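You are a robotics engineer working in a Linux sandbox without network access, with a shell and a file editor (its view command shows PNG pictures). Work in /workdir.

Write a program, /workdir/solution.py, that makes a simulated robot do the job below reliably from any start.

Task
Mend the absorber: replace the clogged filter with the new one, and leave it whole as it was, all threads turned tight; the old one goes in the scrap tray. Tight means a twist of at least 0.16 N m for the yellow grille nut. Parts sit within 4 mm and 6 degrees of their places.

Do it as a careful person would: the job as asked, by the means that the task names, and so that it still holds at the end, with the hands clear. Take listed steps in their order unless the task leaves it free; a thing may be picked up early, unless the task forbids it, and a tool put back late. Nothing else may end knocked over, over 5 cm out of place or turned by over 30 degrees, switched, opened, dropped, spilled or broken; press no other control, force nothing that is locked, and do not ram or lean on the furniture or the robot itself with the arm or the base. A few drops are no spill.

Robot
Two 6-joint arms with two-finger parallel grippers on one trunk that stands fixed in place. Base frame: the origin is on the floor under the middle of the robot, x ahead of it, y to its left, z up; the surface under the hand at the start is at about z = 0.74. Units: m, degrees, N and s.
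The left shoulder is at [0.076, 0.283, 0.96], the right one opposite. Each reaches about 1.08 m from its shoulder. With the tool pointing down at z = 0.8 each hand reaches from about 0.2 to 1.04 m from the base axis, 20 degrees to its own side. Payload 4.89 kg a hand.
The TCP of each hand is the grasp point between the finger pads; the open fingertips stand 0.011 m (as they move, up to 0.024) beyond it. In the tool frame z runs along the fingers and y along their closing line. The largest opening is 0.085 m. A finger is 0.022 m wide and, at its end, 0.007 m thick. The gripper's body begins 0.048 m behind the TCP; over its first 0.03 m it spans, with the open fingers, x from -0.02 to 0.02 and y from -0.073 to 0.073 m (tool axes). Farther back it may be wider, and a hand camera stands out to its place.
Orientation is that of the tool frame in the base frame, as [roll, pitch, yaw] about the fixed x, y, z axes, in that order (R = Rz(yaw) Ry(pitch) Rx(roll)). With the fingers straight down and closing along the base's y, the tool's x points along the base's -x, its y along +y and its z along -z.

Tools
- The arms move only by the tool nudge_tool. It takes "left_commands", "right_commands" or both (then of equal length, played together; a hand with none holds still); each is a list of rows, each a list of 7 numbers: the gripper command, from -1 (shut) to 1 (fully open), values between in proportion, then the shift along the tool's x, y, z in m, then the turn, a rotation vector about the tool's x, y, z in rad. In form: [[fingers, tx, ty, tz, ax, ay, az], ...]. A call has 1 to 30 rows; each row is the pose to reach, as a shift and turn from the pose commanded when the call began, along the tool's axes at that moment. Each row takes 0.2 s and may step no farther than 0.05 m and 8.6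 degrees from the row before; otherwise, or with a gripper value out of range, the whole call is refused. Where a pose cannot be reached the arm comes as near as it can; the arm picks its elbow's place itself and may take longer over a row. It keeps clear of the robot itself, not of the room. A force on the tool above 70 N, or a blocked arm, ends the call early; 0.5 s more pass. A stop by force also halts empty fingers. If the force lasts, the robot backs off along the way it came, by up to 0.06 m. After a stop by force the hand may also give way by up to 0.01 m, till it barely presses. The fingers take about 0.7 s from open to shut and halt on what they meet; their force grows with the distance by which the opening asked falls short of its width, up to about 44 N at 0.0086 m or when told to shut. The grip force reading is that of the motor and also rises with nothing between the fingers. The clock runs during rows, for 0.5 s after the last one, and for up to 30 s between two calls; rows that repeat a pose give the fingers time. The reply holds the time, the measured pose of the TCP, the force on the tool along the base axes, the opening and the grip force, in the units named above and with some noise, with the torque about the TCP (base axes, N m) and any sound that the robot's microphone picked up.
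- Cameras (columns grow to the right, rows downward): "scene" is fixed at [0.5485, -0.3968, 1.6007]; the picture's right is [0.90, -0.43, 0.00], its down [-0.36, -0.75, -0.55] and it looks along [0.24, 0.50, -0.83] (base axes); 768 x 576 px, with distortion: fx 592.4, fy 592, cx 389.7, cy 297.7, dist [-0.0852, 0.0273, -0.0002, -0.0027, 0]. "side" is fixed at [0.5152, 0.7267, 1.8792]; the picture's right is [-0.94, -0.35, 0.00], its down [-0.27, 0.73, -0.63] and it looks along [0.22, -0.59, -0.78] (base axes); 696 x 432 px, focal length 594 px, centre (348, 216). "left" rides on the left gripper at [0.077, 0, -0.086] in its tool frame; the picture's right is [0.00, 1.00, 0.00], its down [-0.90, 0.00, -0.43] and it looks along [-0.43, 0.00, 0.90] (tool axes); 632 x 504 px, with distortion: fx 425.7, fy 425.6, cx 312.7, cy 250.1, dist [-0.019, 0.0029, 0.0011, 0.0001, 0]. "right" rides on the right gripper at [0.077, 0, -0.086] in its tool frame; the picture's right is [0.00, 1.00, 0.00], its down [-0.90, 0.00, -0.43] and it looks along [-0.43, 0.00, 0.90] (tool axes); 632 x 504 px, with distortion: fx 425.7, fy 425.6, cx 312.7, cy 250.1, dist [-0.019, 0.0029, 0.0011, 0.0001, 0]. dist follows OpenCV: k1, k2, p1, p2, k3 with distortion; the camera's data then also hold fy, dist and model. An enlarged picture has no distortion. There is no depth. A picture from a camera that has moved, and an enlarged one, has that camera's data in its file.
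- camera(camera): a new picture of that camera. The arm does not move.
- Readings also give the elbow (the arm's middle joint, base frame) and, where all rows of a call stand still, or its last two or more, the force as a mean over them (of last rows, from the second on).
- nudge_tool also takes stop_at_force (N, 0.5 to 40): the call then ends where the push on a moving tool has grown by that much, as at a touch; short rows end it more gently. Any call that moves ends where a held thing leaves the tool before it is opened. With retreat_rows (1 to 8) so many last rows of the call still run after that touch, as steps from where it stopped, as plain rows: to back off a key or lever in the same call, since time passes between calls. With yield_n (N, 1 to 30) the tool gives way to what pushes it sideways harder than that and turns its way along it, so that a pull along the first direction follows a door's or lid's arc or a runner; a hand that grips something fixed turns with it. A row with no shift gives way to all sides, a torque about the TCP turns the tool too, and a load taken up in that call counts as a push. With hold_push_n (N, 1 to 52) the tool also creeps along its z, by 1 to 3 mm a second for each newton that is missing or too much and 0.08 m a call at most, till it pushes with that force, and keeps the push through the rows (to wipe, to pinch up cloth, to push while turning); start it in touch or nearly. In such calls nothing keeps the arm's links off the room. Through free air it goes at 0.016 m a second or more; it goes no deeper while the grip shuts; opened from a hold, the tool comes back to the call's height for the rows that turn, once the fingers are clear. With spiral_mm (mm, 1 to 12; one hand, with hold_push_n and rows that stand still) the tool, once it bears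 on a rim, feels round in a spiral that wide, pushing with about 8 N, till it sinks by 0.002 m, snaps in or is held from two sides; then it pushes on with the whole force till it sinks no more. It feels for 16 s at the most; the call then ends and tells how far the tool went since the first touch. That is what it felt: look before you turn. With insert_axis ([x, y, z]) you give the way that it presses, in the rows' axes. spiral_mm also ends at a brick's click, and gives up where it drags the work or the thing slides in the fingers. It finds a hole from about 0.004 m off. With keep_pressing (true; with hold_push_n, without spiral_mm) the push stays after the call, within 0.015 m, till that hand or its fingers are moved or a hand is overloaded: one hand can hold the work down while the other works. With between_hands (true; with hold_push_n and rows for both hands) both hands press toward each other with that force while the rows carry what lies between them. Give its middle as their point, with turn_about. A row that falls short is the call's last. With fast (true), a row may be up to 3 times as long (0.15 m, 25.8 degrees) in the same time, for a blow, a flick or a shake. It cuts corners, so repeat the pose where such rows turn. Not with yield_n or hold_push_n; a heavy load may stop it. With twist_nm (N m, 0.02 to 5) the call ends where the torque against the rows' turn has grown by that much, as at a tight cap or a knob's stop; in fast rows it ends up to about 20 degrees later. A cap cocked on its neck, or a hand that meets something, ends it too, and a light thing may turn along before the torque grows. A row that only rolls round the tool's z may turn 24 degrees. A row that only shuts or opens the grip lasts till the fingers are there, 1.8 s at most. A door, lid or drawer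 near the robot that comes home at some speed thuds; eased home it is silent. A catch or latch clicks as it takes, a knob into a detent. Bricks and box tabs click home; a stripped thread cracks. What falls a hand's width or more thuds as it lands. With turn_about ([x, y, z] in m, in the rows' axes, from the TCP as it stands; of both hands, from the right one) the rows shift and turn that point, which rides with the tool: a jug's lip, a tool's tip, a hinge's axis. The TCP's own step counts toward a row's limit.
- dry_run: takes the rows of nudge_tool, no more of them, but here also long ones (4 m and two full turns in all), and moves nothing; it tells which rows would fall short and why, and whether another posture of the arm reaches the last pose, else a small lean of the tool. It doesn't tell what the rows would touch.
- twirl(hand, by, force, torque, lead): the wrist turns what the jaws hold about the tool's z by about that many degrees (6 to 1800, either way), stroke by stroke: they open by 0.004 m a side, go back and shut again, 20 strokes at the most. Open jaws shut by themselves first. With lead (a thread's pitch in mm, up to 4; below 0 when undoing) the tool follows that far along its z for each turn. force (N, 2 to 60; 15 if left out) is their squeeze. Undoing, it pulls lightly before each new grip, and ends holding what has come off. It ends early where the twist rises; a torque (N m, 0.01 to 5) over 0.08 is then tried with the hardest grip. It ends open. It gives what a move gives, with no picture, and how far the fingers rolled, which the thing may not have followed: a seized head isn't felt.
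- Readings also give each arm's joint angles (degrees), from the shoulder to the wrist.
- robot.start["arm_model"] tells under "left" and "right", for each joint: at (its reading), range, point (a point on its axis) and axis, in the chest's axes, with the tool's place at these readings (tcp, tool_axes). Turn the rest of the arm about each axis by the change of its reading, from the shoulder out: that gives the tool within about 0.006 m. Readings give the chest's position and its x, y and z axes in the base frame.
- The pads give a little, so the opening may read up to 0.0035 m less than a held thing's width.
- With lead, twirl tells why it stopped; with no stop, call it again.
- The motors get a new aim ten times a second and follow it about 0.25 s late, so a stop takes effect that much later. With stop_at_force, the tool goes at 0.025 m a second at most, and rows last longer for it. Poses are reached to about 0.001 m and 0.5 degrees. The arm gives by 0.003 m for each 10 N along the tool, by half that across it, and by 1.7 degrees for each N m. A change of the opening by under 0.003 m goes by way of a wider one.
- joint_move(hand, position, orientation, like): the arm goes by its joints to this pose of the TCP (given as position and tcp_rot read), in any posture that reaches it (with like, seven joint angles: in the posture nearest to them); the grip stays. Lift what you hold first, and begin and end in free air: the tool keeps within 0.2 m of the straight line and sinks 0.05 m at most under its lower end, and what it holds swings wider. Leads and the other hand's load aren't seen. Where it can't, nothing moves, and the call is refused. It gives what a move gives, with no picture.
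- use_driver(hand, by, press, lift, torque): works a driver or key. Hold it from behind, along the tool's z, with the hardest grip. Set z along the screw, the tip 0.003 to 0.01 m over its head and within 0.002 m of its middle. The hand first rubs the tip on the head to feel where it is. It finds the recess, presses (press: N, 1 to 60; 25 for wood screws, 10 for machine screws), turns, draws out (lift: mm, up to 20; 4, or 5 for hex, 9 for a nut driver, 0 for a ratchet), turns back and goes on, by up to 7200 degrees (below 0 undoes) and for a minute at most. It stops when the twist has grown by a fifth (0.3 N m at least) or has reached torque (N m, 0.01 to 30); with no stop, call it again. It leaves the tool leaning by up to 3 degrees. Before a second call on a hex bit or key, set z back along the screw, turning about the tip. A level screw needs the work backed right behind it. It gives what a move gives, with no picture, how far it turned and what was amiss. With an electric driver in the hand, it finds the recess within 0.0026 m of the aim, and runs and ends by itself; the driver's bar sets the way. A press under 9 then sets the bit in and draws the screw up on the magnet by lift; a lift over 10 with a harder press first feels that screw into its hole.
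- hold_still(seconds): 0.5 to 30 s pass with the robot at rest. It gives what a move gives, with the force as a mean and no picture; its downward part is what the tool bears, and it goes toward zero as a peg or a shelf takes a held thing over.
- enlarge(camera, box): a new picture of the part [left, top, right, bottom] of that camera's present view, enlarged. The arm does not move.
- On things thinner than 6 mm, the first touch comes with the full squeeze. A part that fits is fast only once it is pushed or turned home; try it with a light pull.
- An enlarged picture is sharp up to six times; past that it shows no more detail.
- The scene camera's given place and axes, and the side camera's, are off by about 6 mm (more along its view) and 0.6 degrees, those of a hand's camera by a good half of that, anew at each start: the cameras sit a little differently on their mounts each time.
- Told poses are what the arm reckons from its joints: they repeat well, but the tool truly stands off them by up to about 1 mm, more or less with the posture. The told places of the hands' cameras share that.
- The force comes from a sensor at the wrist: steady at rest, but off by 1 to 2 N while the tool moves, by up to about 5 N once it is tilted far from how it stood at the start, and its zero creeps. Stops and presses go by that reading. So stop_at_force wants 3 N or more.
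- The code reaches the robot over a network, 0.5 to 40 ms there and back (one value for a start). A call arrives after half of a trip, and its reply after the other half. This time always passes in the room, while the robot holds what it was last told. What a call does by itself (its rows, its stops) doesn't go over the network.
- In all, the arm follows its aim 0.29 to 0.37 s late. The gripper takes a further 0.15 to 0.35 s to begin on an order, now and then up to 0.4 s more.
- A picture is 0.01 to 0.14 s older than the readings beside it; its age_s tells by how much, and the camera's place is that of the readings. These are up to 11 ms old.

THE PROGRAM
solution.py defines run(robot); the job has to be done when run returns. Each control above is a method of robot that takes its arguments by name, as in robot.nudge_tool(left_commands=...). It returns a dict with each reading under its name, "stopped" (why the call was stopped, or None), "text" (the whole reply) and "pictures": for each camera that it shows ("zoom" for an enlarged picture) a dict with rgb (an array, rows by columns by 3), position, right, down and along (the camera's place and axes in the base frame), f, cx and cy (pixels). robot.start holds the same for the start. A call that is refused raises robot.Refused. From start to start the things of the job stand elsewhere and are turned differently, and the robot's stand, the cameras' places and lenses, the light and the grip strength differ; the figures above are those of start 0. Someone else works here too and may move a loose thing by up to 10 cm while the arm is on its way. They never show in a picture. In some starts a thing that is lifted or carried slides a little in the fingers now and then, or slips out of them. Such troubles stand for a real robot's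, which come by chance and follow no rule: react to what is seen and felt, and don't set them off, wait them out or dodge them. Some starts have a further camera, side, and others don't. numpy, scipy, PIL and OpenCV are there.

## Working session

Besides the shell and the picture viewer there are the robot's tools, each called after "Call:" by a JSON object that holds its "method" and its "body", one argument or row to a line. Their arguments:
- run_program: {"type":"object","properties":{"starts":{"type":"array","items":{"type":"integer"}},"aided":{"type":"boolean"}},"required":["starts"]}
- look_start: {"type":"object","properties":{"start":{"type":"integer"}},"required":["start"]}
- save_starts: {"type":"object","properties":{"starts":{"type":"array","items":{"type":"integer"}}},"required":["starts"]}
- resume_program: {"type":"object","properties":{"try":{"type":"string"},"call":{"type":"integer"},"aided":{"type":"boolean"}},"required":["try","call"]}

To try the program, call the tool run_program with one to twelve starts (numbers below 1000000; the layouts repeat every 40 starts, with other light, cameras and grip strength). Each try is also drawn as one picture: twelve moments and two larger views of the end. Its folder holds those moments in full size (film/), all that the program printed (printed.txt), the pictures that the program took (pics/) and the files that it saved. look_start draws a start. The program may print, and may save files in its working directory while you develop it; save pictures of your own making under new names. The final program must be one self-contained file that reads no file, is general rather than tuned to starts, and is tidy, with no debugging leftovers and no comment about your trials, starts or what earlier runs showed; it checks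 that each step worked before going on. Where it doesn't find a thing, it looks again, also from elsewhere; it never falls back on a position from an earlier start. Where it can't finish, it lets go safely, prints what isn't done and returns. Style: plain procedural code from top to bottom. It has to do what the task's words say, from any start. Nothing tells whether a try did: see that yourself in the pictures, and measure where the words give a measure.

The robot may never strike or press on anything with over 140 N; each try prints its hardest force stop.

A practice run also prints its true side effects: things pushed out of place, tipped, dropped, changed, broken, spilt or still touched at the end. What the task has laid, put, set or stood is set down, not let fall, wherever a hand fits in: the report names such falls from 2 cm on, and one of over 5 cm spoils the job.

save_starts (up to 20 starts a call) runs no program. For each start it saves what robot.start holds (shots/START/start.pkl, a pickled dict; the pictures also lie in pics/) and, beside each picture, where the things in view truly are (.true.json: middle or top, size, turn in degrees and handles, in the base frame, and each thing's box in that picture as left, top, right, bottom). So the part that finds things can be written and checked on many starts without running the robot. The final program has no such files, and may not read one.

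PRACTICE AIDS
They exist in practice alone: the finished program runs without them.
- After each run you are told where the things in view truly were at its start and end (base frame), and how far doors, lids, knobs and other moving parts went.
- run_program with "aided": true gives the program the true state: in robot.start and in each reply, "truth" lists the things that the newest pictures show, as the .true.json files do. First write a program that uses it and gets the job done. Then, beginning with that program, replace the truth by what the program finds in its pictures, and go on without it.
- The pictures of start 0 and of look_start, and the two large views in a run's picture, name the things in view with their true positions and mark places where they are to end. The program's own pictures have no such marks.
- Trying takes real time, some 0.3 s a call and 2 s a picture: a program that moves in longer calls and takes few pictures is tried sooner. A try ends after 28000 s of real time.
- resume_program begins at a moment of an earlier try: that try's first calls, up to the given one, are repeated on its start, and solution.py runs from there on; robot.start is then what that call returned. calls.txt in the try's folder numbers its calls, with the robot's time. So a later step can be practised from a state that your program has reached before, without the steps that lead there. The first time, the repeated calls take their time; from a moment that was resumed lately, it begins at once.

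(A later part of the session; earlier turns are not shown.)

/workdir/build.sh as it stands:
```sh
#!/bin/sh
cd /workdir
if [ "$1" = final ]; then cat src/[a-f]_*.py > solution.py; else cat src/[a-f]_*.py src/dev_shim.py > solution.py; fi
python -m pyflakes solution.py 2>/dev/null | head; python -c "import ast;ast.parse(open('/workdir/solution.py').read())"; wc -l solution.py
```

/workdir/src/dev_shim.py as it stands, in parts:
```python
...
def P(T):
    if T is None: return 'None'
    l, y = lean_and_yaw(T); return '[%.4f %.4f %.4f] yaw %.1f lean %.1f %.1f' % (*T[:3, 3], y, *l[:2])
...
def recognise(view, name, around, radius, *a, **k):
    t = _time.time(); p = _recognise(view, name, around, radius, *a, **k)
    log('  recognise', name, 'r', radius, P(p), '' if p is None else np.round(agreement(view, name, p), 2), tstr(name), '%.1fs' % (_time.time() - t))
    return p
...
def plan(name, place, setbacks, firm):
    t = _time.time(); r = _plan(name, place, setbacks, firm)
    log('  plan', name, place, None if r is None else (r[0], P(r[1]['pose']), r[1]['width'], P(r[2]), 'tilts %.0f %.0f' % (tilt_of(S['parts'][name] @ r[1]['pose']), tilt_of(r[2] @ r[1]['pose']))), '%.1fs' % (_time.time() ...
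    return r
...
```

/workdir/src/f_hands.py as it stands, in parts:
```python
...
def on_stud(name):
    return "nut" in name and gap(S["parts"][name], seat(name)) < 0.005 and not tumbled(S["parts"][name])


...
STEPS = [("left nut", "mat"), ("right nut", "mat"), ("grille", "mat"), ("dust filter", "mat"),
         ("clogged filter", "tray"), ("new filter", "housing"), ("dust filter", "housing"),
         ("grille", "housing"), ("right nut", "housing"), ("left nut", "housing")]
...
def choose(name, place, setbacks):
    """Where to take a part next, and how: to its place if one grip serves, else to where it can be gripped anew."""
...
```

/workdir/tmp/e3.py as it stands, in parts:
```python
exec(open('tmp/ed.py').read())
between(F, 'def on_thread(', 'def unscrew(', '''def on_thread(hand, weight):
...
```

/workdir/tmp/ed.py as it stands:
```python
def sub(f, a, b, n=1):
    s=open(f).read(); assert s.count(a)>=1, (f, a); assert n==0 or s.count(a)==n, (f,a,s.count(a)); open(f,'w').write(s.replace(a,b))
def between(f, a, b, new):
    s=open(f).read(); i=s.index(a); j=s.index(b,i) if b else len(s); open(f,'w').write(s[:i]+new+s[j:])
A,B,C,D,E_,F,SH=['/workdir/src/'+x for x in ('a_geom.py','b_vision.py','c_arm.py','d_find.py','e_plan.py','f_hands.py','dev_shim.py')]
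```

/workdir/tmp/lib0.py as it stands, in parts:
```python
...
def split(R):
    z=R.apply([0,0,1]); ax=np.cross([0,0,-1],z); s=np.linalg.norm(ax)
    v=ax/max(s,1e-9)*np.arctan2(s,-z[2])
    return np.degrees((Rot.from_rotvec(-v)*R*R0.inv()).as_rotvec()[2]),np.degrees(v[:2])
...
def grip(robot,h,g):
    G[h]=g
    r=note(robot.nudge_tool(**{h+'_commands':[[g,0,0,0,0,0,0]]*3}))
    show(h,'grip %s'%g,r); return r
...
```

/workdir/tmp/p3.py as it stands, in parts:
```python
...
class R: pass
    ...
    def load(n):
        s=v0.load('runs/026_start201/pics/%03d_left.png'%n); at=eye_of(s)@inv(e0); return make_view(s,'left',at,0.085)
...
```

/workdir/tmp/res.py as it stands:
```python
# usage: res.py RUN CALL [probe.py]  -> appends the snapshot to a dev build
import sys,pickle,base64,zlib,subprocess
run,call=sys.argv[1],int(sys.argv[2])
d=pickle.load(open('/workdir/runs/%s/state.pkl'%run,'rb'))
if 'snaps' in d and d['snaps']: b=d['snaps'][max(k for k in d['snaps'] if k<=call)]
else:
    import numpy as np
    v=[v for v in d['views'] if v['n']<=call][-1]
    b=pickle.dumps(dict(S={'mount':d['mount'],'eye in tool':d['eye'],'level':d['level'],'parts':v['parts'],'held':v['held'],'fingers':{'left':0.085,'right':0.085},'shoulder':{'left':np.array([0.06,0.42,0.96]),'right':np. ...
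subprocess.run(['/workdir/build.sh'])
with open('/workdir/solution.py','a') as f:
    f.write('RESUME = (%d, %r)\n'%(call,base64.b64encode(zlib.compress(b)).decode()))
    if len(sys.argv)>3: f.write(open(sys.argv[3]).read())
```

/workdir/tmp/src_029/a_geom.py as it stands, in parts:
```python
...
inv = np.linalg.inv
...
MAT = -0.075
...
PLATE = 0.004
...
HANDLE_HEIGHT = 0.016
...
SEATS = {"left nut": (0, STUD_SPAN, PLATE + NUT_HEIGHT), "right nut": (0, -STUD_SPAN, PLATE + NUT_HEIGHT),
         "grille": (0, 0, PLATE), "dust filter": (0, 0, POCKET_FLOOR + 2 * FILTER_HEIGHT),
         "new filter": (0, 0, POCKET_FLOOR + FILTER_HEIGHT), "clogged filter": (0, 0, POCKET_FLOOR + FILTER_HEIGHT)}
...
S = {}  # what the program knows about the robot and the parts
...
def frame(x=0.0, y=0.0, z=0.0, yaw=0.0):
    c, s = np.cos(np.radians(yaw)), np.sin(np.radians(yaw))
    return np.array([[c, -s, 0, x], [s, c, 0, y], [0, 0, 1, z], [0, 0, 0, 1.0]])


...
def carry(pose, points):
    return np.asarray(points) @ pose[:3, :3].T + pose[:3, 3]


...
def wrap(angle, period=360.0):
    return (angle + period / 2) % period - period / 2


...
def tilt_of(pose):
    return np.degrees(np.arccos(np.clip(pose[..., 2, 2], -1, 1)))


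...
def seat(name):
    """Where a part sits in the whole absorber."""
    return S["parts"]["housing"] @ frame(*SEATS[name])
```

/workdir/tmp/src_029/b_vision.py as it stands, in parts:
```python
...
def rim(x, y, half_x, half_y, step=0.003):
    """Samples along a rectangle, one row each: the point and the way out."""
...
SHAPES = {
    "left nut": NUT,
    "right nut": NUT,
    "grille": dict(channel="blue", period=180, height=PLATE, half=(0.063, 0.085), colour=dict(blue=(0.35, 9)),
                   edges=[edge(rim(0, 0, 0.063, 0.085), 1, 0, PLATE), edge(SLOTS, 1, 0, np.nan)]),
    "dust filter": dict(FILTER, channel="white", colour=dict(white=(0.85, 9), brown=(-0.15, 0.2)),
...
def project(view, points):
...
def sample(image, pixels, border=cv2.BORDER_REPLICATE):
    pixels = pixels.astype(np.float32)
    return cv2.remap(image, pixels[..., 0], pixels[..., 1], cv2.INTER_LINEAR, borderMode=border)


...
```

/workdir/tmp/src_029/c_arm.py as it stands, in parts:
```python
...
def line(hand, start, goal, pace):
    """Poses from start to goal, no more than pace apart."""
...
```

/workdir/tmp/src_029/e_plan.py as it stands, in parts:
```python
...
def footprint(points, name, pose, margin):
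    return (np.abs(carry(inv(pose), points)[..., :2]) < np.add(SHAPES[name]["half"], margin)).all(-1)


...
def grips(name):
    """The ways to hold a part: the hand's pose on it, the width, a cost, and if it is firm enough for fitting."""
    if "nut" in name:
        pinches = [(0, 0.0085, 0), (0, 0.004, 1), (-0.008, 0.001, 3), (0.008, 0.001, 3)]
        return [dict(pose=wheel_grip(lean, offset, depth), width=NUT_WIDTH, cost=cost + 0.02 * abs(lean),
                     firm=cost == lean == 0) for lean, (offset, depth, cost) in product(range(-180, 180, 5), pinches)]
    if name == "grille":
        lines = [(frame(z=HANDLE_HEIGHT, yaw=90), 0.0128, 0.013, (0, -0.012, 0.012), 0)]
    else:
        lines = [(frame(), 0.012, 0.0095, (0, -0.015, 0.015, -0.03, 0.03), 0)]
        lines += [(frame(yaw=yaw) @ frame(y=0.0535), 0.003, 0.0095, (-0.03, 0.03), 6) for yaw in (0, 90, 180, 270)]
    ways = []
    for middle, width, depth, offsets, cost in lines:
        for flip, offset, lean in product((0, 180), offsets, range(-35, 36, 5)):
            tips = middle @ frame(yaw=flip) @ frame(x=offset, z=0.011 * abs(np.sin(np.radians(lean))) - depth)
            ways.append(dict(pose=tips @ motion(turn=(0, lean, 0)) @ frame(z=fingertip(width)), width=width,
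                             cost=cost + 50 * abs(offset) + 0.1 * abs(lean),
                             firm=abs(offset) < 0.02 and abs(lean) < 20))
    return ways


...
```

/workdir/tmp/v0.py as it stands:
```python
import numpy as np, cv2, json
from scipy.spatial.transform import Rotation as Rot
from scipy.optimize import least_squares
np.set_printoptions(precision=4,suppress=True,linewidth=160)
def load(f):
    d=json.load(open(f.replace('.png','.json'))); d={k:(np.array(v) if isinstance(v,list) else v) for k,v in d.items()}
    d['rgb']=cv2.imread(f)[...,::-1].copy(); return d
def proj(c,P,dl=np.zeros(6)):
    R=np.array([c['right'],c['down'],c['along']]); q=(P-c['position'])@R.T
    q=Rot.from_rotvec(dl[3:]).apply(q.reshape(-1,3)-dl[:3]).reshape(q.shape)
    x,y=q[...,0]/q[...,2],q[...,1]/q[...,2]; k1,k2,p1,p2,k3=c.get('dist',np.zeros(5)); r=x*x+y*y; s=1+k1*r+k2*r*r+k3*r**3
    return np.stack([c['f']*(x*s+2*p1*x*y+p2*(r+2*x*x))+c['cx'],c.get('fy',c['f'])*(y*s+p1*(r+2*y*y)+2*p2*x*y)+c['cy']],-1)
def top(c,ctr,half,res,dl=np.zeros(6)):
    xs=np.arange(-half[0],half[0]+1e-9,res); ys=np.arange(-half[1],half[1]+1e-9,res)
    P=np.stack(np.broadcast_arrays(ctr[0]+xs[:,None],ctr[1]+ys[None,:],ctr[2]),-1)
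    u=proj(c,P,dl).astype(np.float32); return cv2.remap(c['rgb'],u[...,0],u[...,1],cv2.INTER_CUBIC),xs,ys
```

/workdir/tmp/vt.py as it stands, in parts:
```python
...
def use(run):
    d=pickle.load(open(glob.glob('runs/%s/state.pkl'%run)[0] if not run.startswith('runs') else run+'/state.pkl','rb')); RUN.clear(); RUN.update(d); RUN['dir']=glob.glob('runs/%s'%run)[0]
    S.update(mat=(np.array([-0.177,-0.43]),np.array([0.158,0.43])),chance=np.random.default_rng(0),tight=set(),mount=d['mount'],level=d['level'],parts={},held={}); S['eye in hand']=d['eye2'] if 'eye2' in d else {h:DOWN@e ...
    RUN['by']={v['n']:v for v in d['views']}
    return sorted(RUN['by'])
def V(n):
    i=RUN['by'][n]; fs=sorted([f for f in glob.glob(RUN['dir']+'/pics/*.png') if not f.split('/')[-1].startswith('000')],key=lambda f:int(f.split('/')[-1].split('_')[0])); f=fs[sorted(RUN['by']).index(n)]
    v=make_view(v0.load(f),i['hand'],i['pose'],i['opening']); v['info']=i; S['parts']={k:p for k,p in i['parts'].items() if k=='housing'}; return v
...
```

```bash
cd /workdir; grep -vE '^   [0-9]+ t' runs/031_start221/log.txt | awk '/snapshot .* grille housing/{f=1} f' | head -26 | cut -c1-190; grep -h -B4 '^< on_thread' runs/031_start217/log.txt | grep -E '^   [0-9]|^< on' | awk '/^</{print $3; next}{printf "%s/%s ", $7, $15}' | head -20; cat tmp/t6.py; ls runs/031_start221/pics/*.png | tail -22 | xargs -n1 basename | tr '\n' ' '
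```

```text
snapshot 265 grille housing
> locate grille
   267 picture left
  recognise grille r 0.12 [0.9563 0.4993 0.7564] yaw -0.4 lean 0.0 0.0 [0.98 1.  ] T[0.957, 0.5, 0.762] yaw -90.0 tilt 0 0.8s
< locate [0.9563 0.4993 0.7564] yaw -0.4 lean 0.0 0.0
> in_place grille housing
< in_place False
  plan grille housing ('left', '[0.0000 0.0000 0.0261] yaw 90.0 lean 0.0 0.0', 0.0128, '[0.9192 0.2201 0.8314] yaw 0.1 lean 0.0 0.0', 'tilts 0 0') 0.1s
> locate_housing left 90.07581072685488
   269 picture left
  recognise housing r 0.02 [0.9192 0.2198 0.8274] yaw 0.1 lean 0.0 0.0 [1. 1.] T[0.92, 0.22, 0.795] yaw -90.0 tilt 0 0.5s
< locate_housing [0.9192 0.2198 0.8274] yaw 0.1 lean 0.0 0.0
> pick grille left
   271 picture left
! pick the fingers shut to 0.0000 m, which is not the grille
> let_go left
> let_go right
seeksnap 276 grille housing
   278 picture left
  likeliest grille 1 [1.0070 0.5275 0.7564] yaw 1.3 lean 0.0 0.0 worth 0.96 T[1.007, 0.527, 0.762] yaw -89.0 tilt 0 9.3s
   280 picture left
   282 picture left
  likeliest grille 2 [1.0070 0.5274 0.7564] yaw 1.3 lean 0.0 0.0 worth 0.97 T[1.007, 0.527, 0.762] yaw -89.0 tilt 0 13.9s
< seek grille [1.0070 0.5274 0.7564] yaw 1.3 lean 0.0 0.0 tilt 0.0 centre [1.007  0.5274 0.7544] T[1.007, 0.527, 0.762] yaw -89.0 tilt 0
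  plan grille housing None 0.1s
  plan grille mat None 0.1s
0.8623]/-2.3] 0.8623]/-5.54] 0.8623]/-0.34] True
0.8639]/-0.46] 0.8657]/-0.52] 0.8665]/-0.52] 0.8686]/-0.75] False
0.8627]/-1.8] 0.8627]/-5.13] 0.8627]/0.52] True
0.8648]/-0.51] 0.8656]/-0.58] 0.8677]/-0.4] 0.8687]/-0.58] False
0.8619]/-1.78] 0.8619]/-5.63] 0.8619]/-0.41] True
0.8616]/-3.4] 0.8616]/-4.73] 0.8616]/-3.1] True
exec(open('tmp/vt.py').read())
ns=use('019_start0'); VV=[V(n) for n in ns if n<40][-4:-2]; S['parts']={k:p for k,p in RUN['by'][[n for n in ns if n>40][0]]['parts'].items() if k in('housing','tray','new filter')}
map_mat([*VV]); H0=S['parts']['housing']; rel=carry(inv(H0),S['cells']); bare0=S['bare']&~footprint(S['cells'],'new filter',S['parts']['new filter'],0.02)
bare0|=(rel[...,0]>-0.17)&(rel[...,0]<0.155)&(rel[...,1]>-0.42)&(rel[...,1]<-0.11)
TUMBLE=len(sys.argv)>2; seen=set(); rng=np.random.default_rng(0); jit=float(sys.argv[1]) if len(sys.argv)>1 else 0
for i in range(40):
    th={}
    for f in glob.glob(f'shots/{i}/pics/*.true.json'):
        for t in json.load(open(f))['things']:
            if 'centre' in t: th[t['name']]=t
    g=th['blue grille']['centre']; n=th['new filter']; key=(*g,*n['centre'],n['yaw'])
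    if key in seen and not jit: continue
    seen.add(key)
    H=frame(g[0],g[1],0.827); S['level']=0.827; S['cells']=carry(H,rel); S['bare']=bare0
    S['parts']={'housing':H,'tray':H@frame(-0.082,-0.27,MAT+0.022),'new filter':frame(*n['centre'][:2],0.77,wrap(n['yaw']+90,180))}
    if jit:
        sp=free_spots('new filter'); sp=sp[np.linalg.norm(sp[:,:2,3]-n['centre'][:2],axis=1)<jit]
        if len(sp): S['parts']['new filter']=sp[rng.integers(len(sp))]
    for k in SEATS:
        if k!='new filter': S['parts'][k]=seat(k)
    out=[]; t0=time.time(); nf=S['parts']['new filter']
    for name,place in [('left nut','mat'),('right nut','mat'),('grille','mat'),('dust filter','mat'),('clogged filter','tray'),('new filter','housing'),('dust filter','housing'),('grille','housing'),('right nut','housing'),('left nut','housing')]:
        if TUMBLE and 'nut' in name and place=='housing':
            sp=free_spots(name); sp=sp[np.maximum(posture('left',frame(z=.03)@sp)[1],posture('right',frame(z=.03)@sp)[1])>0.01]; tl=rng.choice([40,90,180]); c=sp[rng.integers(len(sp))]
            q=nut_pose(*c[:3,3],rng.uniform(0,360),tl); S['parts'][name]=raised(q,MAT-corner_heights(name,q).min()); out.append('TUMBLE %d at %.2f %.2f'%(tl,*(inv(H)@c)[:2,3]))
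        for k in range(6):
            if on_stud(name) and place=='mat': pl=place; hand,grip,pose=plan(name,place,0,True)
            else:
                try: pl,hand,grip,pose=choose(name,place,0)
                except Trouble: out.append(name+' NONE'); break
            t1=tilt_of(S['parts'][name]@grip['pose']); S['parts'][name]=pose; r=inv(H)@pose
            if (grip['cost']>0 or hand=='right' or pl!=place or (i==0)) and (not TUMBLE or 'nut' in name): out.append('%s>%s %s t%d/%d c%.1f'%(name[:5],pl[:3],hand[0],t1,tilt_of(pose@grip['pose']),grip['cost'])+(' (%.2f %.2f)'%(*r[:2,3],) if pl not in('housing','tray') else ''))
            if pl==place: break
    print(i,g[:2],np.round((inv(H)@nf)[:2,3],2),round(yaw_of(nf)),'|'.join(out),'%.1fs'%(time.time()-t0))
306_left.png 308_left.png 310_left.png 312_left.png 319_left.png 322_left.png 324_left.png 326_left.png 329_left.png 331_left.png 333_left.png 335_left.png 338_left.png 340_left.png 342_left.png 344_left.png 347_left.png 349_left.png 351_left.png 353_left.png 356_left.png 358_left.png 
```

```bash
cd /workdir && cat > tmp/p7.py <<'EOF'
exec(open('tmp/vt.py').read())
ns=use('031_start221'); ims=[]
for n in ns[3:6]+[271]:
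    v=V(n); t=[t for t in v['info']['truth'] if t['name']=='blue grille'][0]
    g=frame(*t['centre'][:2],S['level']+(PLATE if n<100 else MAT+PLATE)); g=recognise(v,'grille',g,0.03)
    x,y=np.meshgrid(np.arange(-0.02,0.02,0.0001),np.arange(-0.04,0.04,0.0001),indexing='ij')
    im=sample(v['rgb'],project(v,carry(g,np.stack([x,y,0*x+HANDLE_HEIGHT],-1))))
    for k in range(0,800,50): cv2.line(im,(k,0),(k,12 if k!=400 else 30),(255,255,0),1)
    for k in (150,650): cv2.line(im,(k,100),(k,300),(255,0,0),1)
    ims.append(im)
cv2.imwrite('tmp/m.jpg',np.vstack([np.hstack(ims[:2]),np.hstack(ims[2:])])[...,::-1])
EOF
python tmp/p7.py
```

```text
(no output)
```

View /workdir/tmp/m.jpg

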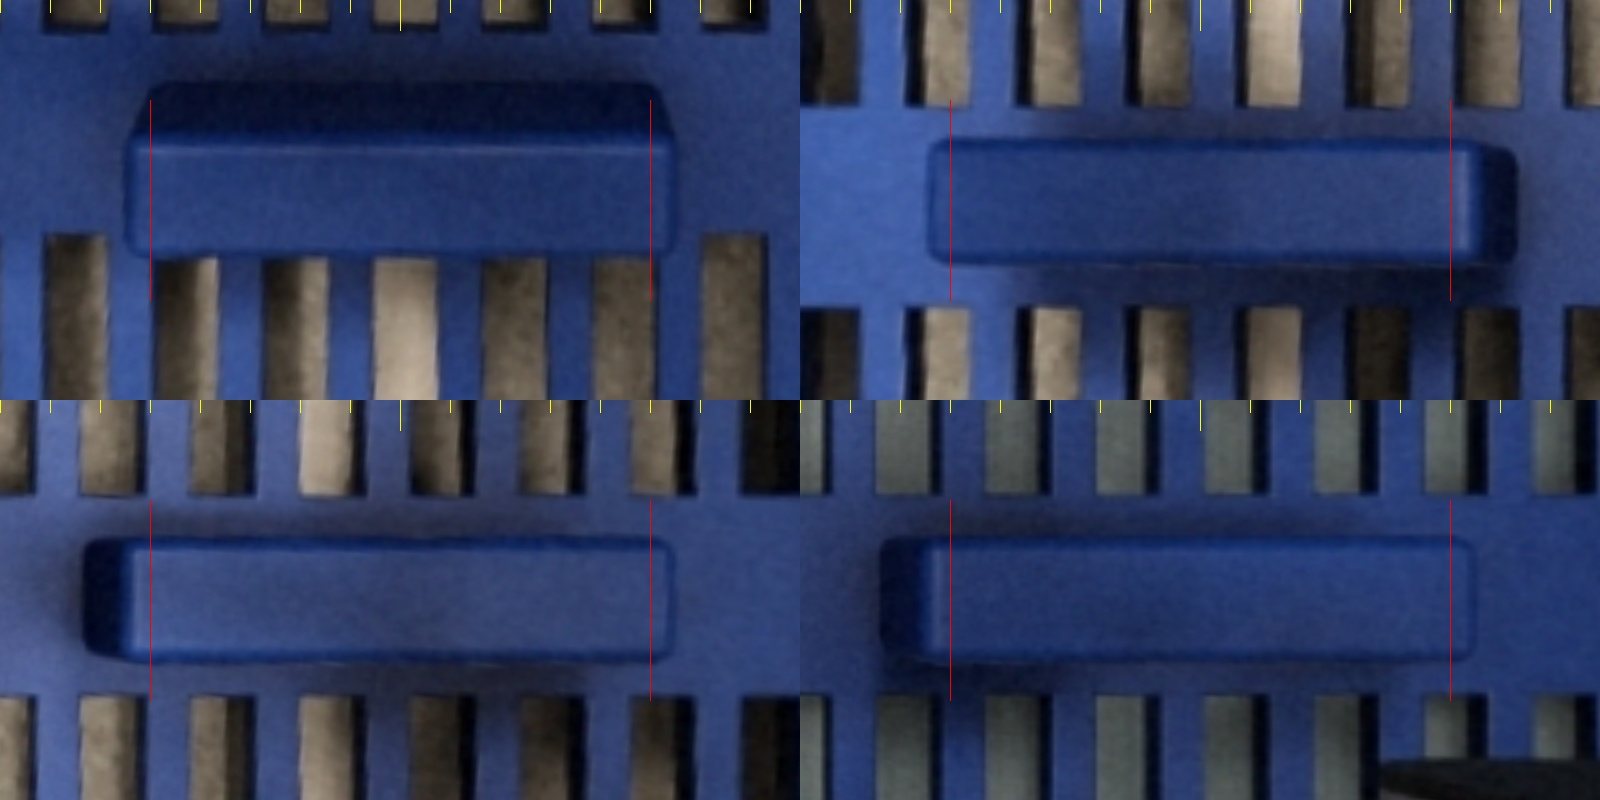

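```bash
cd /workdir && cat > tmp/t8.py <<'EOF'
src=open('tmp/t6.py').read().split('TUMBLE=len')[0]; exec(src)
import collections
rng=np.random.default_rng(int(sys.argv[1])); N=int(sys.argv[2]); seen=set(); tally=collections.Counter()
def clear(name,p):
    pts=carry(p,rim(0,0,*SHAPES[name]['half'],0.005)[:,:3]); loc=carry(inv(S['parts']['housing']),pts)
    if not ((S['mat'][0]-0.02<loc[:,:2])&(loc[:,:2]<S['mat'][1]+0.02)).all(): return False
    for o,q in S['parts'].items():
        if o!=name and (footprint(pts,o,q,0.012 if o=='housing' else 0.005).any() or footprint(q[:3,3],name,p,0.014)): return False
    return True
def moved(name):
    for _ in range(200):
        a=rng.uniform(0,2*np.pi); r=rng.uniform(0.05,0.1); p=frame(r*np.cos(a),r*np.sin(a))@S['parts'][name]@frame(yaw=rng.uniform(-15,15))
        if clear(name,p): return p
def solve(name,place):
    hist=[]
    for k in range(4):
        try: pl,hand,grip,pose=choose(name,place,0)
        except Trouble: return False,hist
        hist.append((pl,hand[0],grip['width'],round(tilt_of(S['parts'][name]@grip['pose'])))); S['parts'][name]=pose
        if pl==place: return True,hist
    return False,hist
lay=[]
for i in range(40):
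    th={}
    for f in glob.glob(f'shots/{i}/pics/*.true.json'):
        for t in json.load(open(f))['things']:
            if 'centre' in t: th[t['name']]=t
    lay.append((th['blue grille']['centre'],th['new filter']))
for i,(g,n) in enumerate(lay):
    far=np.hypot(g[0]-0.06,g[1]-0.42)
    if g[0]<0.86 and (tuple(g) in seen): continue
    seen.add(tuple(g))
    H=frame(g[0],g[1],0.827); S['level']=0.827; S['cells']=carry(H,rel); S['bare']=bare0
    S['parts']={'housing':H,'tray':H@frame(-0.082,-0.27,MAT+0.022),'new filter':frame(*n['centre'][:2],0.77,wrap(n['yaw']+90,180))}
    for k in SEATS:
        if k!='new filter': S['parts'][k]=seat(k)
    for name,place in STEPS:
        keep=dict(S['parts'])
        who='tray' if place=='tray' else name if place=='housing' else None
        for _ in range(N if who else 0):
            p=moved(who)
            if p is not None:
                S['parts'][who]=p; ok,hist=solve(name,place); tally[who,ok,len(hist)]+=1
                if not ok: print('FAIL',i,g[:2],who,P(p),'rel',np.round((inv(H)@p)[:2,3],3),hist,flush=True)
            S['parts']=dict(keep)
        if on_stud(name) and place=='mat': S['parts'][name]=plan(name,place,0,True)[2]
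        else: assert solve(name,place)[0]
print(sorted(tally.items()))
EOF
cat > tmp/e4.py <<'EOF'
exec(open('tmp/ed.py').read())
sub(E_, '''        lines = [(frame(z=HANDLE_HEIGHT, yaw=90), 0.0128, 0.013, (0, -0.012, 0.012), 0)]
''', '''        lines = [(frame(z=HANDLE_HEIGHT, yaw=90), 0.0128, 0.013, (0, -0.012, 0.012), 0),
                 (frame(z=HANDLE_HEIGHT), 0.055, 0.013, (0,), 6)]
''')
EOF
python tmp/e4.py; (timeout 1500 python tmp/t8.py 0 5 > tmp/t8a.txt 2>&1 &) ; timeout 570 python tmp/t8.py 1 3 2>&1 | cut -c1-200 | tail -40
```

```text
[(('dust filter', True, 1), 63), (('grille', True, 1), 63), (('left nut', True, 1), 62), (('left nut', True, 2), 1), (('new filter', True, 1), 41), (('new filter', True, 2), 22), (('right nut', True, 
```

```bash
cd /workdir && sleep 240; cat tmp/t8a.txt | cut -c1-600; python tmp/res.py 031_start221 276
```

```text
[(('dust filter', True, 1), 105), (('grille', True, 1), 105), (('left nut', True, 1), 103), (('left nut', True, 2), 2), (('new filter', True, 1), 61), (('new filter', True, 2), 44), (('right nut', True, 1), 103), (('right nut', True, 2), 2), (('tray', True, 1), 105)]
1630 solution.py
```

Call:
{"method": "resume_program", "body": {
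  "try": "031_start221",
  "call": 276,
  "aided": true
}}

```text
start 221: the program ran to its end; ended at 860 s after 161 calls; force stops 0; side effects: none; picture: runs/032_start221/film.png
truly, at the start (base frame, m): new filter middle [1.005, 0.025, 0.761], turned -90.0 degrees; white dust filter middle [0.92, 0.22, 0.817], turned -90.0 degrees; blue grille middle [0.92, 0.22, 0.837], turned -90.0 degrees; yellow grille nut middle [0.92, 0.293, 0.839], turned -90.0 degrees; yellow grille nut middle [0.92, 0.147, 0.839], turned -90.0 degrees; scrap tray top [0.838, -0.05, 0.756], turned -90.0 degrees; absorber housing middle [0.92, 0.22, 0.795], turned -90.0 degrees; absorber work board middle [0.91, 0.22, 0.75], turned -90.0 degrees
truly, at the end (base frame, m): new filter middle [0.92, 0.219, 0.799], turned -90.0 degrees; white dust filter middle [0.92, 0.22, 0.817], turned -90.0 degrees; blue grille middle [0.919, 0.22, 0.837], turned -90.0 degrees; yellow grille nut middle [0.919, 0.293, 0.839], turned -78.0 degrees; yellow grille nut middle [0.919, 0.147, 0.839], turned -90.0 degrees; clogged filter middle [0.839, -0.05, 0.765], turned -90.0 degrees; scrap tray top [0.838, -0.05, 0.756], turned -90.0 degrees
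The filter is changed, the absorber is whole and both nuts are tight.
```

```bash
cd /workdir; awk '/^  plan grille/{f=1} f{print} /^< put/{exit}' runs/032_start221/log.txt | cut -c1-185
```

```text
  plan grille housing ('left', '[-0.0034 0.0000 0.0240] yaw 0.0 lean 0.0 -10.0', 0.055, '[0.9192 0.2198 0.8314] yaw 0.1 lean 0.0 0.0', 'tilts 10 10') 0.1s
> locate_housing left 0.05242625712499016
   279 t575 l n9 [0.9151 0.2194 0.9465] yaw -0.3 lean 0.2 0.3 F[-0.3, 0.5, 0.1] Tz-0.01 w0.0851 q6 4  
   280 picture left
  recognise housing r 0.02 [0.9191 0.2198 0.8274] yaw 0.0 lean 0.0 0.0 [0.99 1.  ] T[0.92, 0.22, 0.795] yaw -90.0 tilt 0 0.4s
< locate_housing [0.9191 0.2198 0.8274] yaw 0.0 lean 0.0 0.0
> pick grille left
   281 t579 l n13 [1.0026 0.5286 0.8404] yaw 1.7 lean 0.2 -9.9 F[0.0, 0.1, 0.6] Tz0.0 w0.0733 q6 -13  
   282 picture left
   283 t580 l n3 [1.0037 0.5269 0.8048] yaw 1.2 lean 0.2 -10.0 F[-0.1, -0.7, 0.0] Tz0.0 w0.0733 q6 -14  
   284 t582 l n9 [1.0037 0.5278 0.7807] yaw 1.2 lean 0.1 -10.0 F[0.4, -0.1, 0.2] Tz0.0 w0.0733 q6 -14 {'stop_at_force': 5} 
   285 t584 l n3 [1.0036 0.5278 0.7810] yaw 1.4 lean 0.1 -10.0 F[0.11, -0.35, 0.47] Tz-0.02 w0.0559 q6 -14  
   286 t586 l n6 [1.0037 0.5279 0.8057] yaw 1.4 lean 0.1 -10.0 F[-0.4, 0.0, -1.1] Tz-0.02 w0.0559 q6 -14 {'stop_at_force': 12} 
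> put left [0.9191 0.2198 0.8314] yaw 0.0 lean 0.0 0.0 housing
   287 t590 l n16 [0.9151 0.2191 0.8941] yaw 0.0 lean 0.1 -10.4 F[-0.1, 0.5, -0.7] Tz-0.01 w0.0559 q6 5  
   288 picture left
  true in hand grille [ 0.0004 -0.0001 -0.0195] yaw -90.0 tilt 0 nominal [-0.0009 0.0000 -0.0242] yaw 0.0 lean 0.0 10.0
  nominal [-0.0009 0.0000 -0.0242] yaw 0.0 lean 0.0 10.0
> in_hand left
< in_hand [-0.0013 0.0001 -0.0242] yaw 0.2 lean 0.0 10.2
  agreement [0.91 0.67]
   289 t592 l n4 [0.9161 0.2200 0.8745] yaw 0.0 lean 0.1 -10.4 F[0.4, -0.1, -0.6] Tz-0.01 w0.0559 q6 5 {'stop_at_force': 6} 
   290 t593 l n3 [0.9160 0.2201 0.8743] yaw 0.0 lean 0.1 -10.4 F[0.38, 0.03, -0.37] Tz0.0 w0.0559 q6 5  
   291 t596 l n12 [0.9161 0.2197 0.8560] yaw -0.5 lean -0.2 -10.1 F[-0.3, -0.4, 0.3] Tz0.04 w0.0559 q6 4 {'stop_at_force': 4} STOP stopped in row 12 (left hand): touch; the commanded po
   292 t597 l n3 [0.9161 0.2198 0.8560] yaw -0.4 lean -0.2 -10.1 F[-0.23, -0.47, 0.27] Tz-0.01 w0.0733 q6 4  
   293 t599 l n5 [0.9160 0.2199 0.8857] yaw -0.4 lean -0.2 -10.1 F[0.3, -0.4, -0.7] Tz0.01 w0.0733 q6 4  
< put True
```

```bash
cd /workdir && sed -i 's/(frame(z=HANDLE_HEIGHT), 0.055, 0.013/(frame(z=HANDLE_HEIGHT), 0.056, 0.013/' src/e_plan.py && cp -r src tmp/src_033 && ./build.sh final && awk 'length>120' solution.py | wc -l; grep -cE "PROBE|DROPS|RESUME|pickle|truth" solution.py; cp solution.py tmp/final_033.py; md5sum solution.py
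```

```text
1489 solution.py
0
0
edad0d1e50bb6fe2a8f27ebc1942a388  solution.py
```

Call:
{"method": "run_program", "body": {
  "starts": [224,225,226,227,228,229,230,231,232,233,234,235],
  "aided": false
}}

```text
start 224: the program ran to its end; ended at 874 s after 413 calls; force stops 0; side effects: none; picture: runs/033_start224/film.png
truly, at the start (base frame, m): new filter middle [0.897, -0.088, 0.761], turned 95.0 degrees; white dust filter middle [0.82, 0.12, 0.817], turned -90.0 degrees; blue grille middle [0.82, 0.12, 0.837], turned -90.0 degrees; yellow grille nut middle [0.82, 0.193, 0.839], turned -90.0 degrees; yellow grille nut middle [0.82, 0.047, 0.839], turned -90.0 degrees; scrap tray top [0.738, -0.15, 0.756], turned -90.0 degrees; scrap tray middle [0.738, -0.15, 0.763], turned -90.0 degrees; absorber housing middle [0.82, 0.12, 0.795], turned -90.0 degrees; absorber work board middle [0.81, 0.12, 0.75], turned -90.0 degrees
truly, at the end (base frame, m): new filter middle [0.82, 0.119, 0.799], turned 90.0 degrees; white dust filter middle [0.821, 0.118, 0.817], turned -90.0 degrees; blue grille middle [0.821, 0.119, 0.837], turned -90.0 degrees; yellow grille nut middle [0.82, 0.192, 0.839], turned -73.0 degrees; yellow grille nut middle [0.82, 0.046, 0.839], turned -46.0 degrees; clogged filter middle [0.738, -0.15, 0.765], turned -90.0 degrees; scrap tray top [0.738, -0.15, 0.756], turned -90.0 degrees
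Starting over with the dust filter: the dust filter has slipped out of the fingers.
The filter is changed, the absorber is whole and both nuts are tight.

start 225: the program ran to its end; ended at 815 s after 411 calls; force stops 0; side effects: none; picture: runs/033_start225/film.png
truly, at the start (base frame, m): new filter middle [0.955, -0.025, 0.761], turned -90.0 degrees; white dust filter middle [0.87, 0.17, 0.817], turned -90.0 degrees; blue grille middle [0.87, 0.17, 0.837], turned -90.0 degrees; yellow grille nut middle [0.87, 0.243, 0.839], turned -90.0 degrees; yellow grille nut middle [0.87, 0.097, 0.839], turned -90.0 degrees; scrap tray top [0.788, -0.1, 0.756], turned -90.0 degrees; absorber housing middle [0.87, 0.17, 0.795], turned -90.0 degrees; absorber work board middle [0.86, 0.17, 0.75], turned -90.0 degrees; scrap tray middle [0.788, -0.1, 0.763], turned -90.0 degrees
truly, at the end (base frame, m): new filter middle [0.87, 0.168, 0.799], turned -90.0 degrees; white dust filter middle [0.87, 0.169, 0.817], turned -90.0 degrees; blue grille middle [0.871, 0.169, 0.837], turned -90.0 degrees; yellow grille nut middle [0.87, 0.242, 0.839], turned -72.0 degrees; yellow grille nut middle [0.87, 0.096, 0.839], turned -76.0 degrees; clogged filter middle [0.789, -0.101, 0.765], turned -90.0 degrees; scrap tray top [0.788, -0.1, 0.756], turned -90.0 degrees
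The filter is changed, the absorber is whole and both nuts are tight.

start 226: the program ran to its end; ended at 898 s after 419 calls; force stops 0; side effects: none; picture: runs/033_start226/film.png
truly, at the start (base frame, m): new filter middle [0.926, -0.162, 0.761], turned -1.0 degrees; white dust filter middle [0.82, 0.12, 0.817], turned -90.0 degrees; blue grille middle [0.82, 0.12, 0.837], turned -90.0 degrees; yellow grille nut middle [0.82, 0.193, 0.839], turned -90.0 degrees; yellow grille nut middle [0.82, 0.047, 0.839], turned -90.0 degrees; scrap tray top [0.738, -0.15, 0.756], turned -90.0 degrees; scrap tray middle [0.738, -0.15, 0.763], turned -90.0 degrees; absorber housing middle [0.82, 0.12, 0.795], turned -90.0 degrees; absorber work board middle [0.81, 0.12, 0.75], turned -90.0 degrees
truly, at the end (base frame, m): new filter middle [0.821, 0.119, 0.799], turned -90.0 degrees; white dust filter middle [0.821, 0.119, 0.817], turned -90.0 degrees; blue grille middle [0.821, 0.119, 0.837], turned -90.0 degrees; yellow grille nut middle [0.82, 0.192, 0.839], turned -70.0 degrees; yellow grille nut middle [0.821, 0.046, 0.839], turned -45.0 degrees; clogged filter middle [0.738, -0.15, 0.765], turned -90.0 degrees; scrap tray top [0.738, -0.15, 0.756], turned -90.0 degrees
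Starting over with the clogged filter: the clogged filter does not come to rest where it is set.
The filter is changed, the absorber is whole and both nuts are tight.

start 227: the program ran to its end; ended at 831 s after 397 calls; force stops 0; side effects: none; picture: runs/033_start227/film.png
truly, at the start (base frame, m): new filter middle [0.9, -0.133, 0.761], turned 27.0 degrees; white dust filter middle [0.82, 0.12, 0.817], turned -90.0 degrees; blue grille middle [0.82, 0.12, 0.837], turned -90.0 degrees; yellow grille nut middle [0.82, 0.193, 0.839], turned -90.0 degrees; yellow grille nut middle [0.82, 0.047, 0.839], turned -90.0 degrees; scrap tray top [0.738, -0.15, 0.756], turned -90.0 degrees; scrap tray middle [0.738, -0.15, 0.763], turned -90.0 degrees; absorber housing middle [0.82, 0.12, 0.795], turned -90.0 degrees
truly, at the end (base frame, m): new filter middle [0.821, 0.119, 0.799], turned -90.0 degrees; white dust filter middle [0.821, 0.118, 0.817], turned -90.0 degrees; blue grille middle [0.821, 0.119, 0.837], turned -90.0 degrees; yellow grille nut middle [0.82, 0.192, 0.839], turned -72.0 degrees; yellow grille nut middle [0.82, 0.046, 0.839], turned -43.0 degrees; clogged filter middle [0.739, -0.15, 0.765], turned -90.0 degrees; scrap tray top [0.738, -0.15, 0.756], turned -90.0 degrees
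The filter is changed, the absorber is whole and both nuts are tight.

start 228: the program ran to its end; ended at 841 s after 396 calls; force stops 0; side effects: none; picture: runs/033_start228/film.png
truly, at the start (base frame, m): new filter middle [0.905, -0.075, 0.761], turned -90.0 degrees; white dust filter middle [0.82, 0.12, 0.817], turned -90.0 degrees; blue grille middle [0.82, 0.12, 0.837], turned -90.0 degrees; yellow grille nut middle [0.82, 0.193, 0.839], turned -90.0 degrees; yellow grille nut middle [0.82, 0.047, 0.839], turned -90.0 degrees; scrap tray top [0.738, -0.15, 0.756], turned -90.0 degrees; scrap tray middle [0.738, -0.15, 0.763], turned -90.0 degrees; absorber housing middle [0.82, 0.12, 0.795], turned -90.0 degrees
truly, at the end (base frame, m): new filter middle [0.82, 0.118, 0.799], turned -90.0 degrees; white dust filter middle [0.82, 0.118, 0.817], turned -90.0 degrees; blue grille middle [0.819, 0.12, 0.837], turned -90.0 degrees; yellow grille nut middle [0.82, 0.192, 0.839], turned -71.0 degrees; yellow grille nut middle [0.82, 0.046, 0.839], turned -45.0 degrees; clogged filter middle [0.738, -0.15, 0.765], turned -90.0 degrees; scrap tray top [0.738, -0.15, 0.756], turned -90.0 degrees
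The filter is changed, the absorber is whole and both nuts are tight.

start 229: the program ran to its end; ended at 872 s after 405 calls; force stops 0; side effects: none; picture: runs/033_start229/film.png
truly, at the start (base frame, m): new filter middle [0.948, -0.146, 0.761], turned -7.0 degrees; white dust filter middle [0.87, 0.07, 0.817], turned -90.0 degrees; blue grille middle [0.87, 0.07, 0.837], turned -90.0 degrees; yellow grille nut middle [0.87, 0.143, 0.839], turned -90.0 degrees; yellow grille nut middle [0.87, -0.003, 0.839], turned -90.0 degrees; scrap tray top [0.788, -0.2, 0.756], turned -90.0 degrees; absorber housing middle [0.87, 0.07, 0.795], turned -90.0 degrees; absorber work board middle [0.86, 0.07, 0.75], turned -90.0 degrees; teal t-shirt middle [0.779, 0.685, 0.778], its own corners (two of the hem, then the upper outer ends) [[0.788, 0.807, 0.746], [0.769, 0.658, 0.745], [0.836, 0.679, 0.745], [0.803, 0.723, 0.75]], the middle of its top edge [0.805, 0.727, 0.77], 18% lying open; scrap tray middle [0.788, -0.2, 0.763], turned -90.0 degrees
truly, at the end (base frame, m): new filter middle [0.872, 0.069, 0.799], turned -90.0 degrees; white dust filter middle [0.872, 0.069, 0.817], turned -90.0 degrees; blue grille middle [0.872, 0.07, 0.837], turned -90.0 degrees; yellow grille nut middle [0.871, 0.143, 0.839], turned -76.0 degrees; yellow grille nut middle [0.871, -0.003, 0.839], turned -101.0 degrees; clogged filter middle [0.787, -0.2, 0.765], turned -91.0 degrees; scrap tray top [0.788, -0.2, 0.756], turned -90.0 degrees
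The filter is changed, the absorber is whole and both nuts are tight.

start 230: the program ran to its end; ended at 791 s after 392 calls; force stops 0; side effects: none; picture: runs/033_start230/film.png
truly, at the start (base frame, m): new filter middle [0.905, 0.025, 0.761], turned -90.0 degrees; white dust filter middle [0.82, 0.22, 0.817], turned -90.0 degrees; blue grille middle [0.82, 0.22, 0.837], turned -90.0 degrees; yellow grille nut middle [0.82, 0.293, 0.839], turned -90.0 degrees; yellow grille nut middle [0.82, 0.147, 0.839], turned -90.0 degrees; scrap tray top [0.738, -0.05, 0.756], turned -90.0 degrees; scrap tray middle [0.738, -0.05, 0.763], turned -90.0 degrees; absorber housing middle [0.82, 0.22, 0.795], turned -90.0 degrees; absorber work board middle [0.81, 0.22, 0.75], turned -90.0 degrees
truly, at the end (base frame, m): new filter middle [0.82, 0.219, 0.799], turned -90.0 degrees; white dust filter middle [0.819, 0.22, 0.817], turned -91.0 degrees; blue grille middle [0.821, 0.219, 0.837], turned -90.0 degrees; yellow grille nut middle [0.82, 0.292, 0.839], turned -74.0 degrees; yellow grille nut middle [0.82, 0.146, 0.839], turned -71.0 degrees; clogged filter middle [0.738, -0.049, 0.765], turned -90.0 degrees; scrap tray top [0.738, -0.05, 0.756], turned -90.0 degrees
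The filter is changed, the absorber is whole and both nuts are tight.

start 231: the program ran to its end; ended at 838 s after 400 calls; force stops 0; side effects: none; picture: runs/033_start231/film.png
truly, at the start (base frame, m): new filter middle [0.941, -0.156, 0.761], turned 0.0 degrees; white dust filter middle [0.87, 0.12, 0.817], turned -90.0 degrees; blue grille middle [0.87, 0.12, 0.837], turned -90.0 degrees; yellow grille nut middle [0.87, 0.193, 0.839], turned -90.0 degrees; yellow grille nut middle [0.87, 0.047, 0.839], turned -90.0 degrees; scrap tray top [0.788, -0.15, 0.756], turned -90.0 degrees; scrap tray middle [0.788, -0.15, 0.763], turned -90.0 degrees; absorber housing middle [0.87, 0.12, 0.795], turned -90.0 degrees; absorber work board middle [0.86, 0.12, 0.75], turned -90.0 degrees
truly, at the end (base frame, m): new filter middle [0.87, 0.12, 0.799], turned -91.0 degrees; white dust filter middle [0.87, 0.119, 0.817], turned -91.0 degrees; blue grille middle [0.869, 0.12, 0.837], turned -90.0 degrees; yellow grille nut middle [0.87, 0.192, 0.839], turned -88.0 degrees; yellow grille nut middle [0.869, 0.046, 0.839], turned -44.0 degrees; clogged filter middle [0.788, -0.151, 0.765], turned -90.0 degrees; scrap tray top [0.788, -0.15, 0.756], turned -90.0 degrees
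The filter is changed, the absorber is whole and both nuts are tight.

start 232: the program ran to its end; ended at 964 s after 434 calls; force stops 0; side effects: none; picture: runs/033_start232/film.png
truly, at the start (base frame, m): new filter middle [0.949, -0.159, 0.761], turned -11.0 degrees; white dust filter middle [0.87, 0.07, 0.817], turned -90.0 degrees; blue grille middle [0.87, 0.07, 0.837], turned -90.0 degrees; yellow grille nut middle [0.87, 0.143, 0.839], turned -90.0 degrees; yellow grille nut middle [0.87, -0.003, 0.839], turned -90.0 degrees; scrap tray top [0.788, -0.2, 0.756], turned -90.0 degrees; scrap tray middle [0.788, -0.2, 0.763], turned -90.0 degrees
truly, at the end (base frame, m): new filter middle [0.872, 0.069, 0.799], turned -90.0 degrees; white dust filter middle [0.872, 0.068, 0.817], turned -90.0 degrees; blue grille middle [0.871, 0.069, 0.837], turned -90.0 degrees; yellow grille nut middle [0.871, 0.142, 0.839], turned -69.0 degrees; yellow grille nut middle [0.871, -0.004, 0.839], turned -118.0 degrees; clogged filter middle [0.788, -0.2, 0.765], turned -90.0 degrees; scrap tray top [0.788, -0.2, 0.756], turned -90.0 degrees
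Starting over with the dust filter: the dust filter has slipped out of the fingers.
Starting over with the new filter: the new filter has slipped out of the fingers.
The filter is changed, the absorber is whole and both nuts are tight.

start 233: the program ran to its end; ended at 1053 s after 464 calls; force stops 0; side effects: none; picture: runs/033_start233/film.png
truly, at the start (base frame, m): new filter middle [0.955, -0.175, 0.761], turned -90.0 degrees; white dust filter middle [0.87, 0.02, 0.817], turned -90.0 degrees; blue grille middle [0.87, 0.02, 0.837], turned -90.0 degrees; yellow grille nut middle [0.87, 0.093, 0.839], turned -90.0 degrees; yellow grille nut middle [0.87, -0.053, 0.839], turned -90.0 degrees; scrap tray top [0.788, -0.25, 0.756], turned -90.0 degrees; scrap tray middle [0.788, -0.25, 0.763], turned -90.0 degrees
truly, at the end (base frame, m): new filter middle [0.871, 0.019, 0.799], turned -90.0 degrees; white dust filter middle [0.871, 0.019, 0.817], turned -90.0 degrees; blue grille middle [0.871, 0.019, 0.837], turned -90.0 degrees; yellow grille nut middle [0.871, 0.093, 0.839], turned -47.0 degrees; yellow grille nut middle [0.87, -0.053, 0.839], turned 101.0 degrees; clogged filter middle [0.789, -0.25, 0.765], turned -90.0 degrees; scrap tray top [0.788, -0.25, 0.756], turned -90.0 degrees; teal t-shirt middle [0.779, 0.635, 0.778], its own corners (two of the hem, then the upper outer ends) [[0.788, 0.757, 0.746], [0.769, 0.608, 0.745], [0.836, 0.629, 0.745], [0.803, 0.673, 0.75]], the middle of its top edge [0.805, 0.677, 0.77], 18% lying open; laundry basket middle [0.775, 0.64, 0.78], turned -90.0 degrees
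Starting over with the right nut: the right nut has slipped out of the fingers.
Starting over with the right nut: the right nut has slipped out of the fingers.
The filter is changed, the absorber is whole and both nuts are tight.

start 234: the program ran to its end; ended at 814 s after 397 calls; force stops 0; side effects: none; picture: runs/033_start234/film.png
truly, at the start (base frame, m): new filter middle [0.905, -0.075, 0.761], turned -90.0 degrees; white dust filter middle [0.82, 0.12, 0.817], turned -90.0 degrees; blue grille middle [0.82, 0.12, 0.837], turned -90.0 degrees; yellow grille nut middle [0.82, 0.193, 0.839], turned -90.0 degrees; yellow grille nut middle [0.82, 0.047, 0.839], turned -90.0 degrees; scrap tray top [0.738, -0.15, 0.756], turned -90.0 degrees; scrap tray middle [0.738, -0.15, 0.763], turned -90.0 degrees
truly, at the end (base frame, m): new filter middle [0.82, 0.119, 0.799], turned -90.0 degrees; white dust filter middle [0.82, 0.119, 0.817], turned -90.0 degrees; blue grille middle [0.82, 0.12, 0.837], turned -90.0 degrees; yellow grille nut middle [0.82, 0.192, 0.839], turned -75.0 degrees; yellow grille nut middle [0.82, 0.046, 0.839], turned -45.0 degrees; clogged filter middle [0.738, -0.15, 0.765], turned -90.0 degrees; scrap tray top [0.738, -0.15, 0.756], turned -90.0 degrees
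The filter is changed, the absorber is whole and both nuts are tight.

start 235: the program ran to its end; ended at 826 s after 402 calls; force stops 0; side effects: none; picture: runs/033_start235/film.png
truly, at the start (base frame, m): new filter middle [0.905, -0.075, 0.761], turned -90.0 degrees; white dust filter middle [0.82, 0.12, 0.817], turned -90.0 degrees; blue grille middle [0.82, 0.12, 0.837], turned -90.0 degrees; yellow grille nut middle [0.82, 0.193, 0.839], turned -90.0 degrees; yellow grille nut middle [0.82, 0.047, 0.839], turned -90.0 degrees; scrap tray top [0.738, -0.15, 0.756], turned -90.0 degrees; scrap tray middle [0.738, -0.15, 0.763], turned -90.0 degrees; absorber housing middle [0.82, 0.12, 0.795], turned -90.0 degrees; absorber work board middle [0.81, 0.12, 0.75], turned -90.0 degrees
truly, at the end (base frame, m): new filter middle [0.82, 0.119, 0.799], turned -90.0 degrees; white dust filter middle [0.819, 0.118, 0.817], turned -90.0 degrees; blue grille middle [0.819, 0.12, 0.837], turned -90.0 degrees; yellow grille nut middle [0.82, 0.192, 0.839], turned -72.0 degrees; yellow grille nut middle [0.819, 0.046, 0.839], turned -53.0 degrees; clogged filter middle [0.739, -0.151, 0.765], turned -90.0 degrees; scrap tray top [0.738, -0.15, 0.756], turned -90.0 degrees
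The filter is changed, the absorber is whole and both nuts are tight.
```

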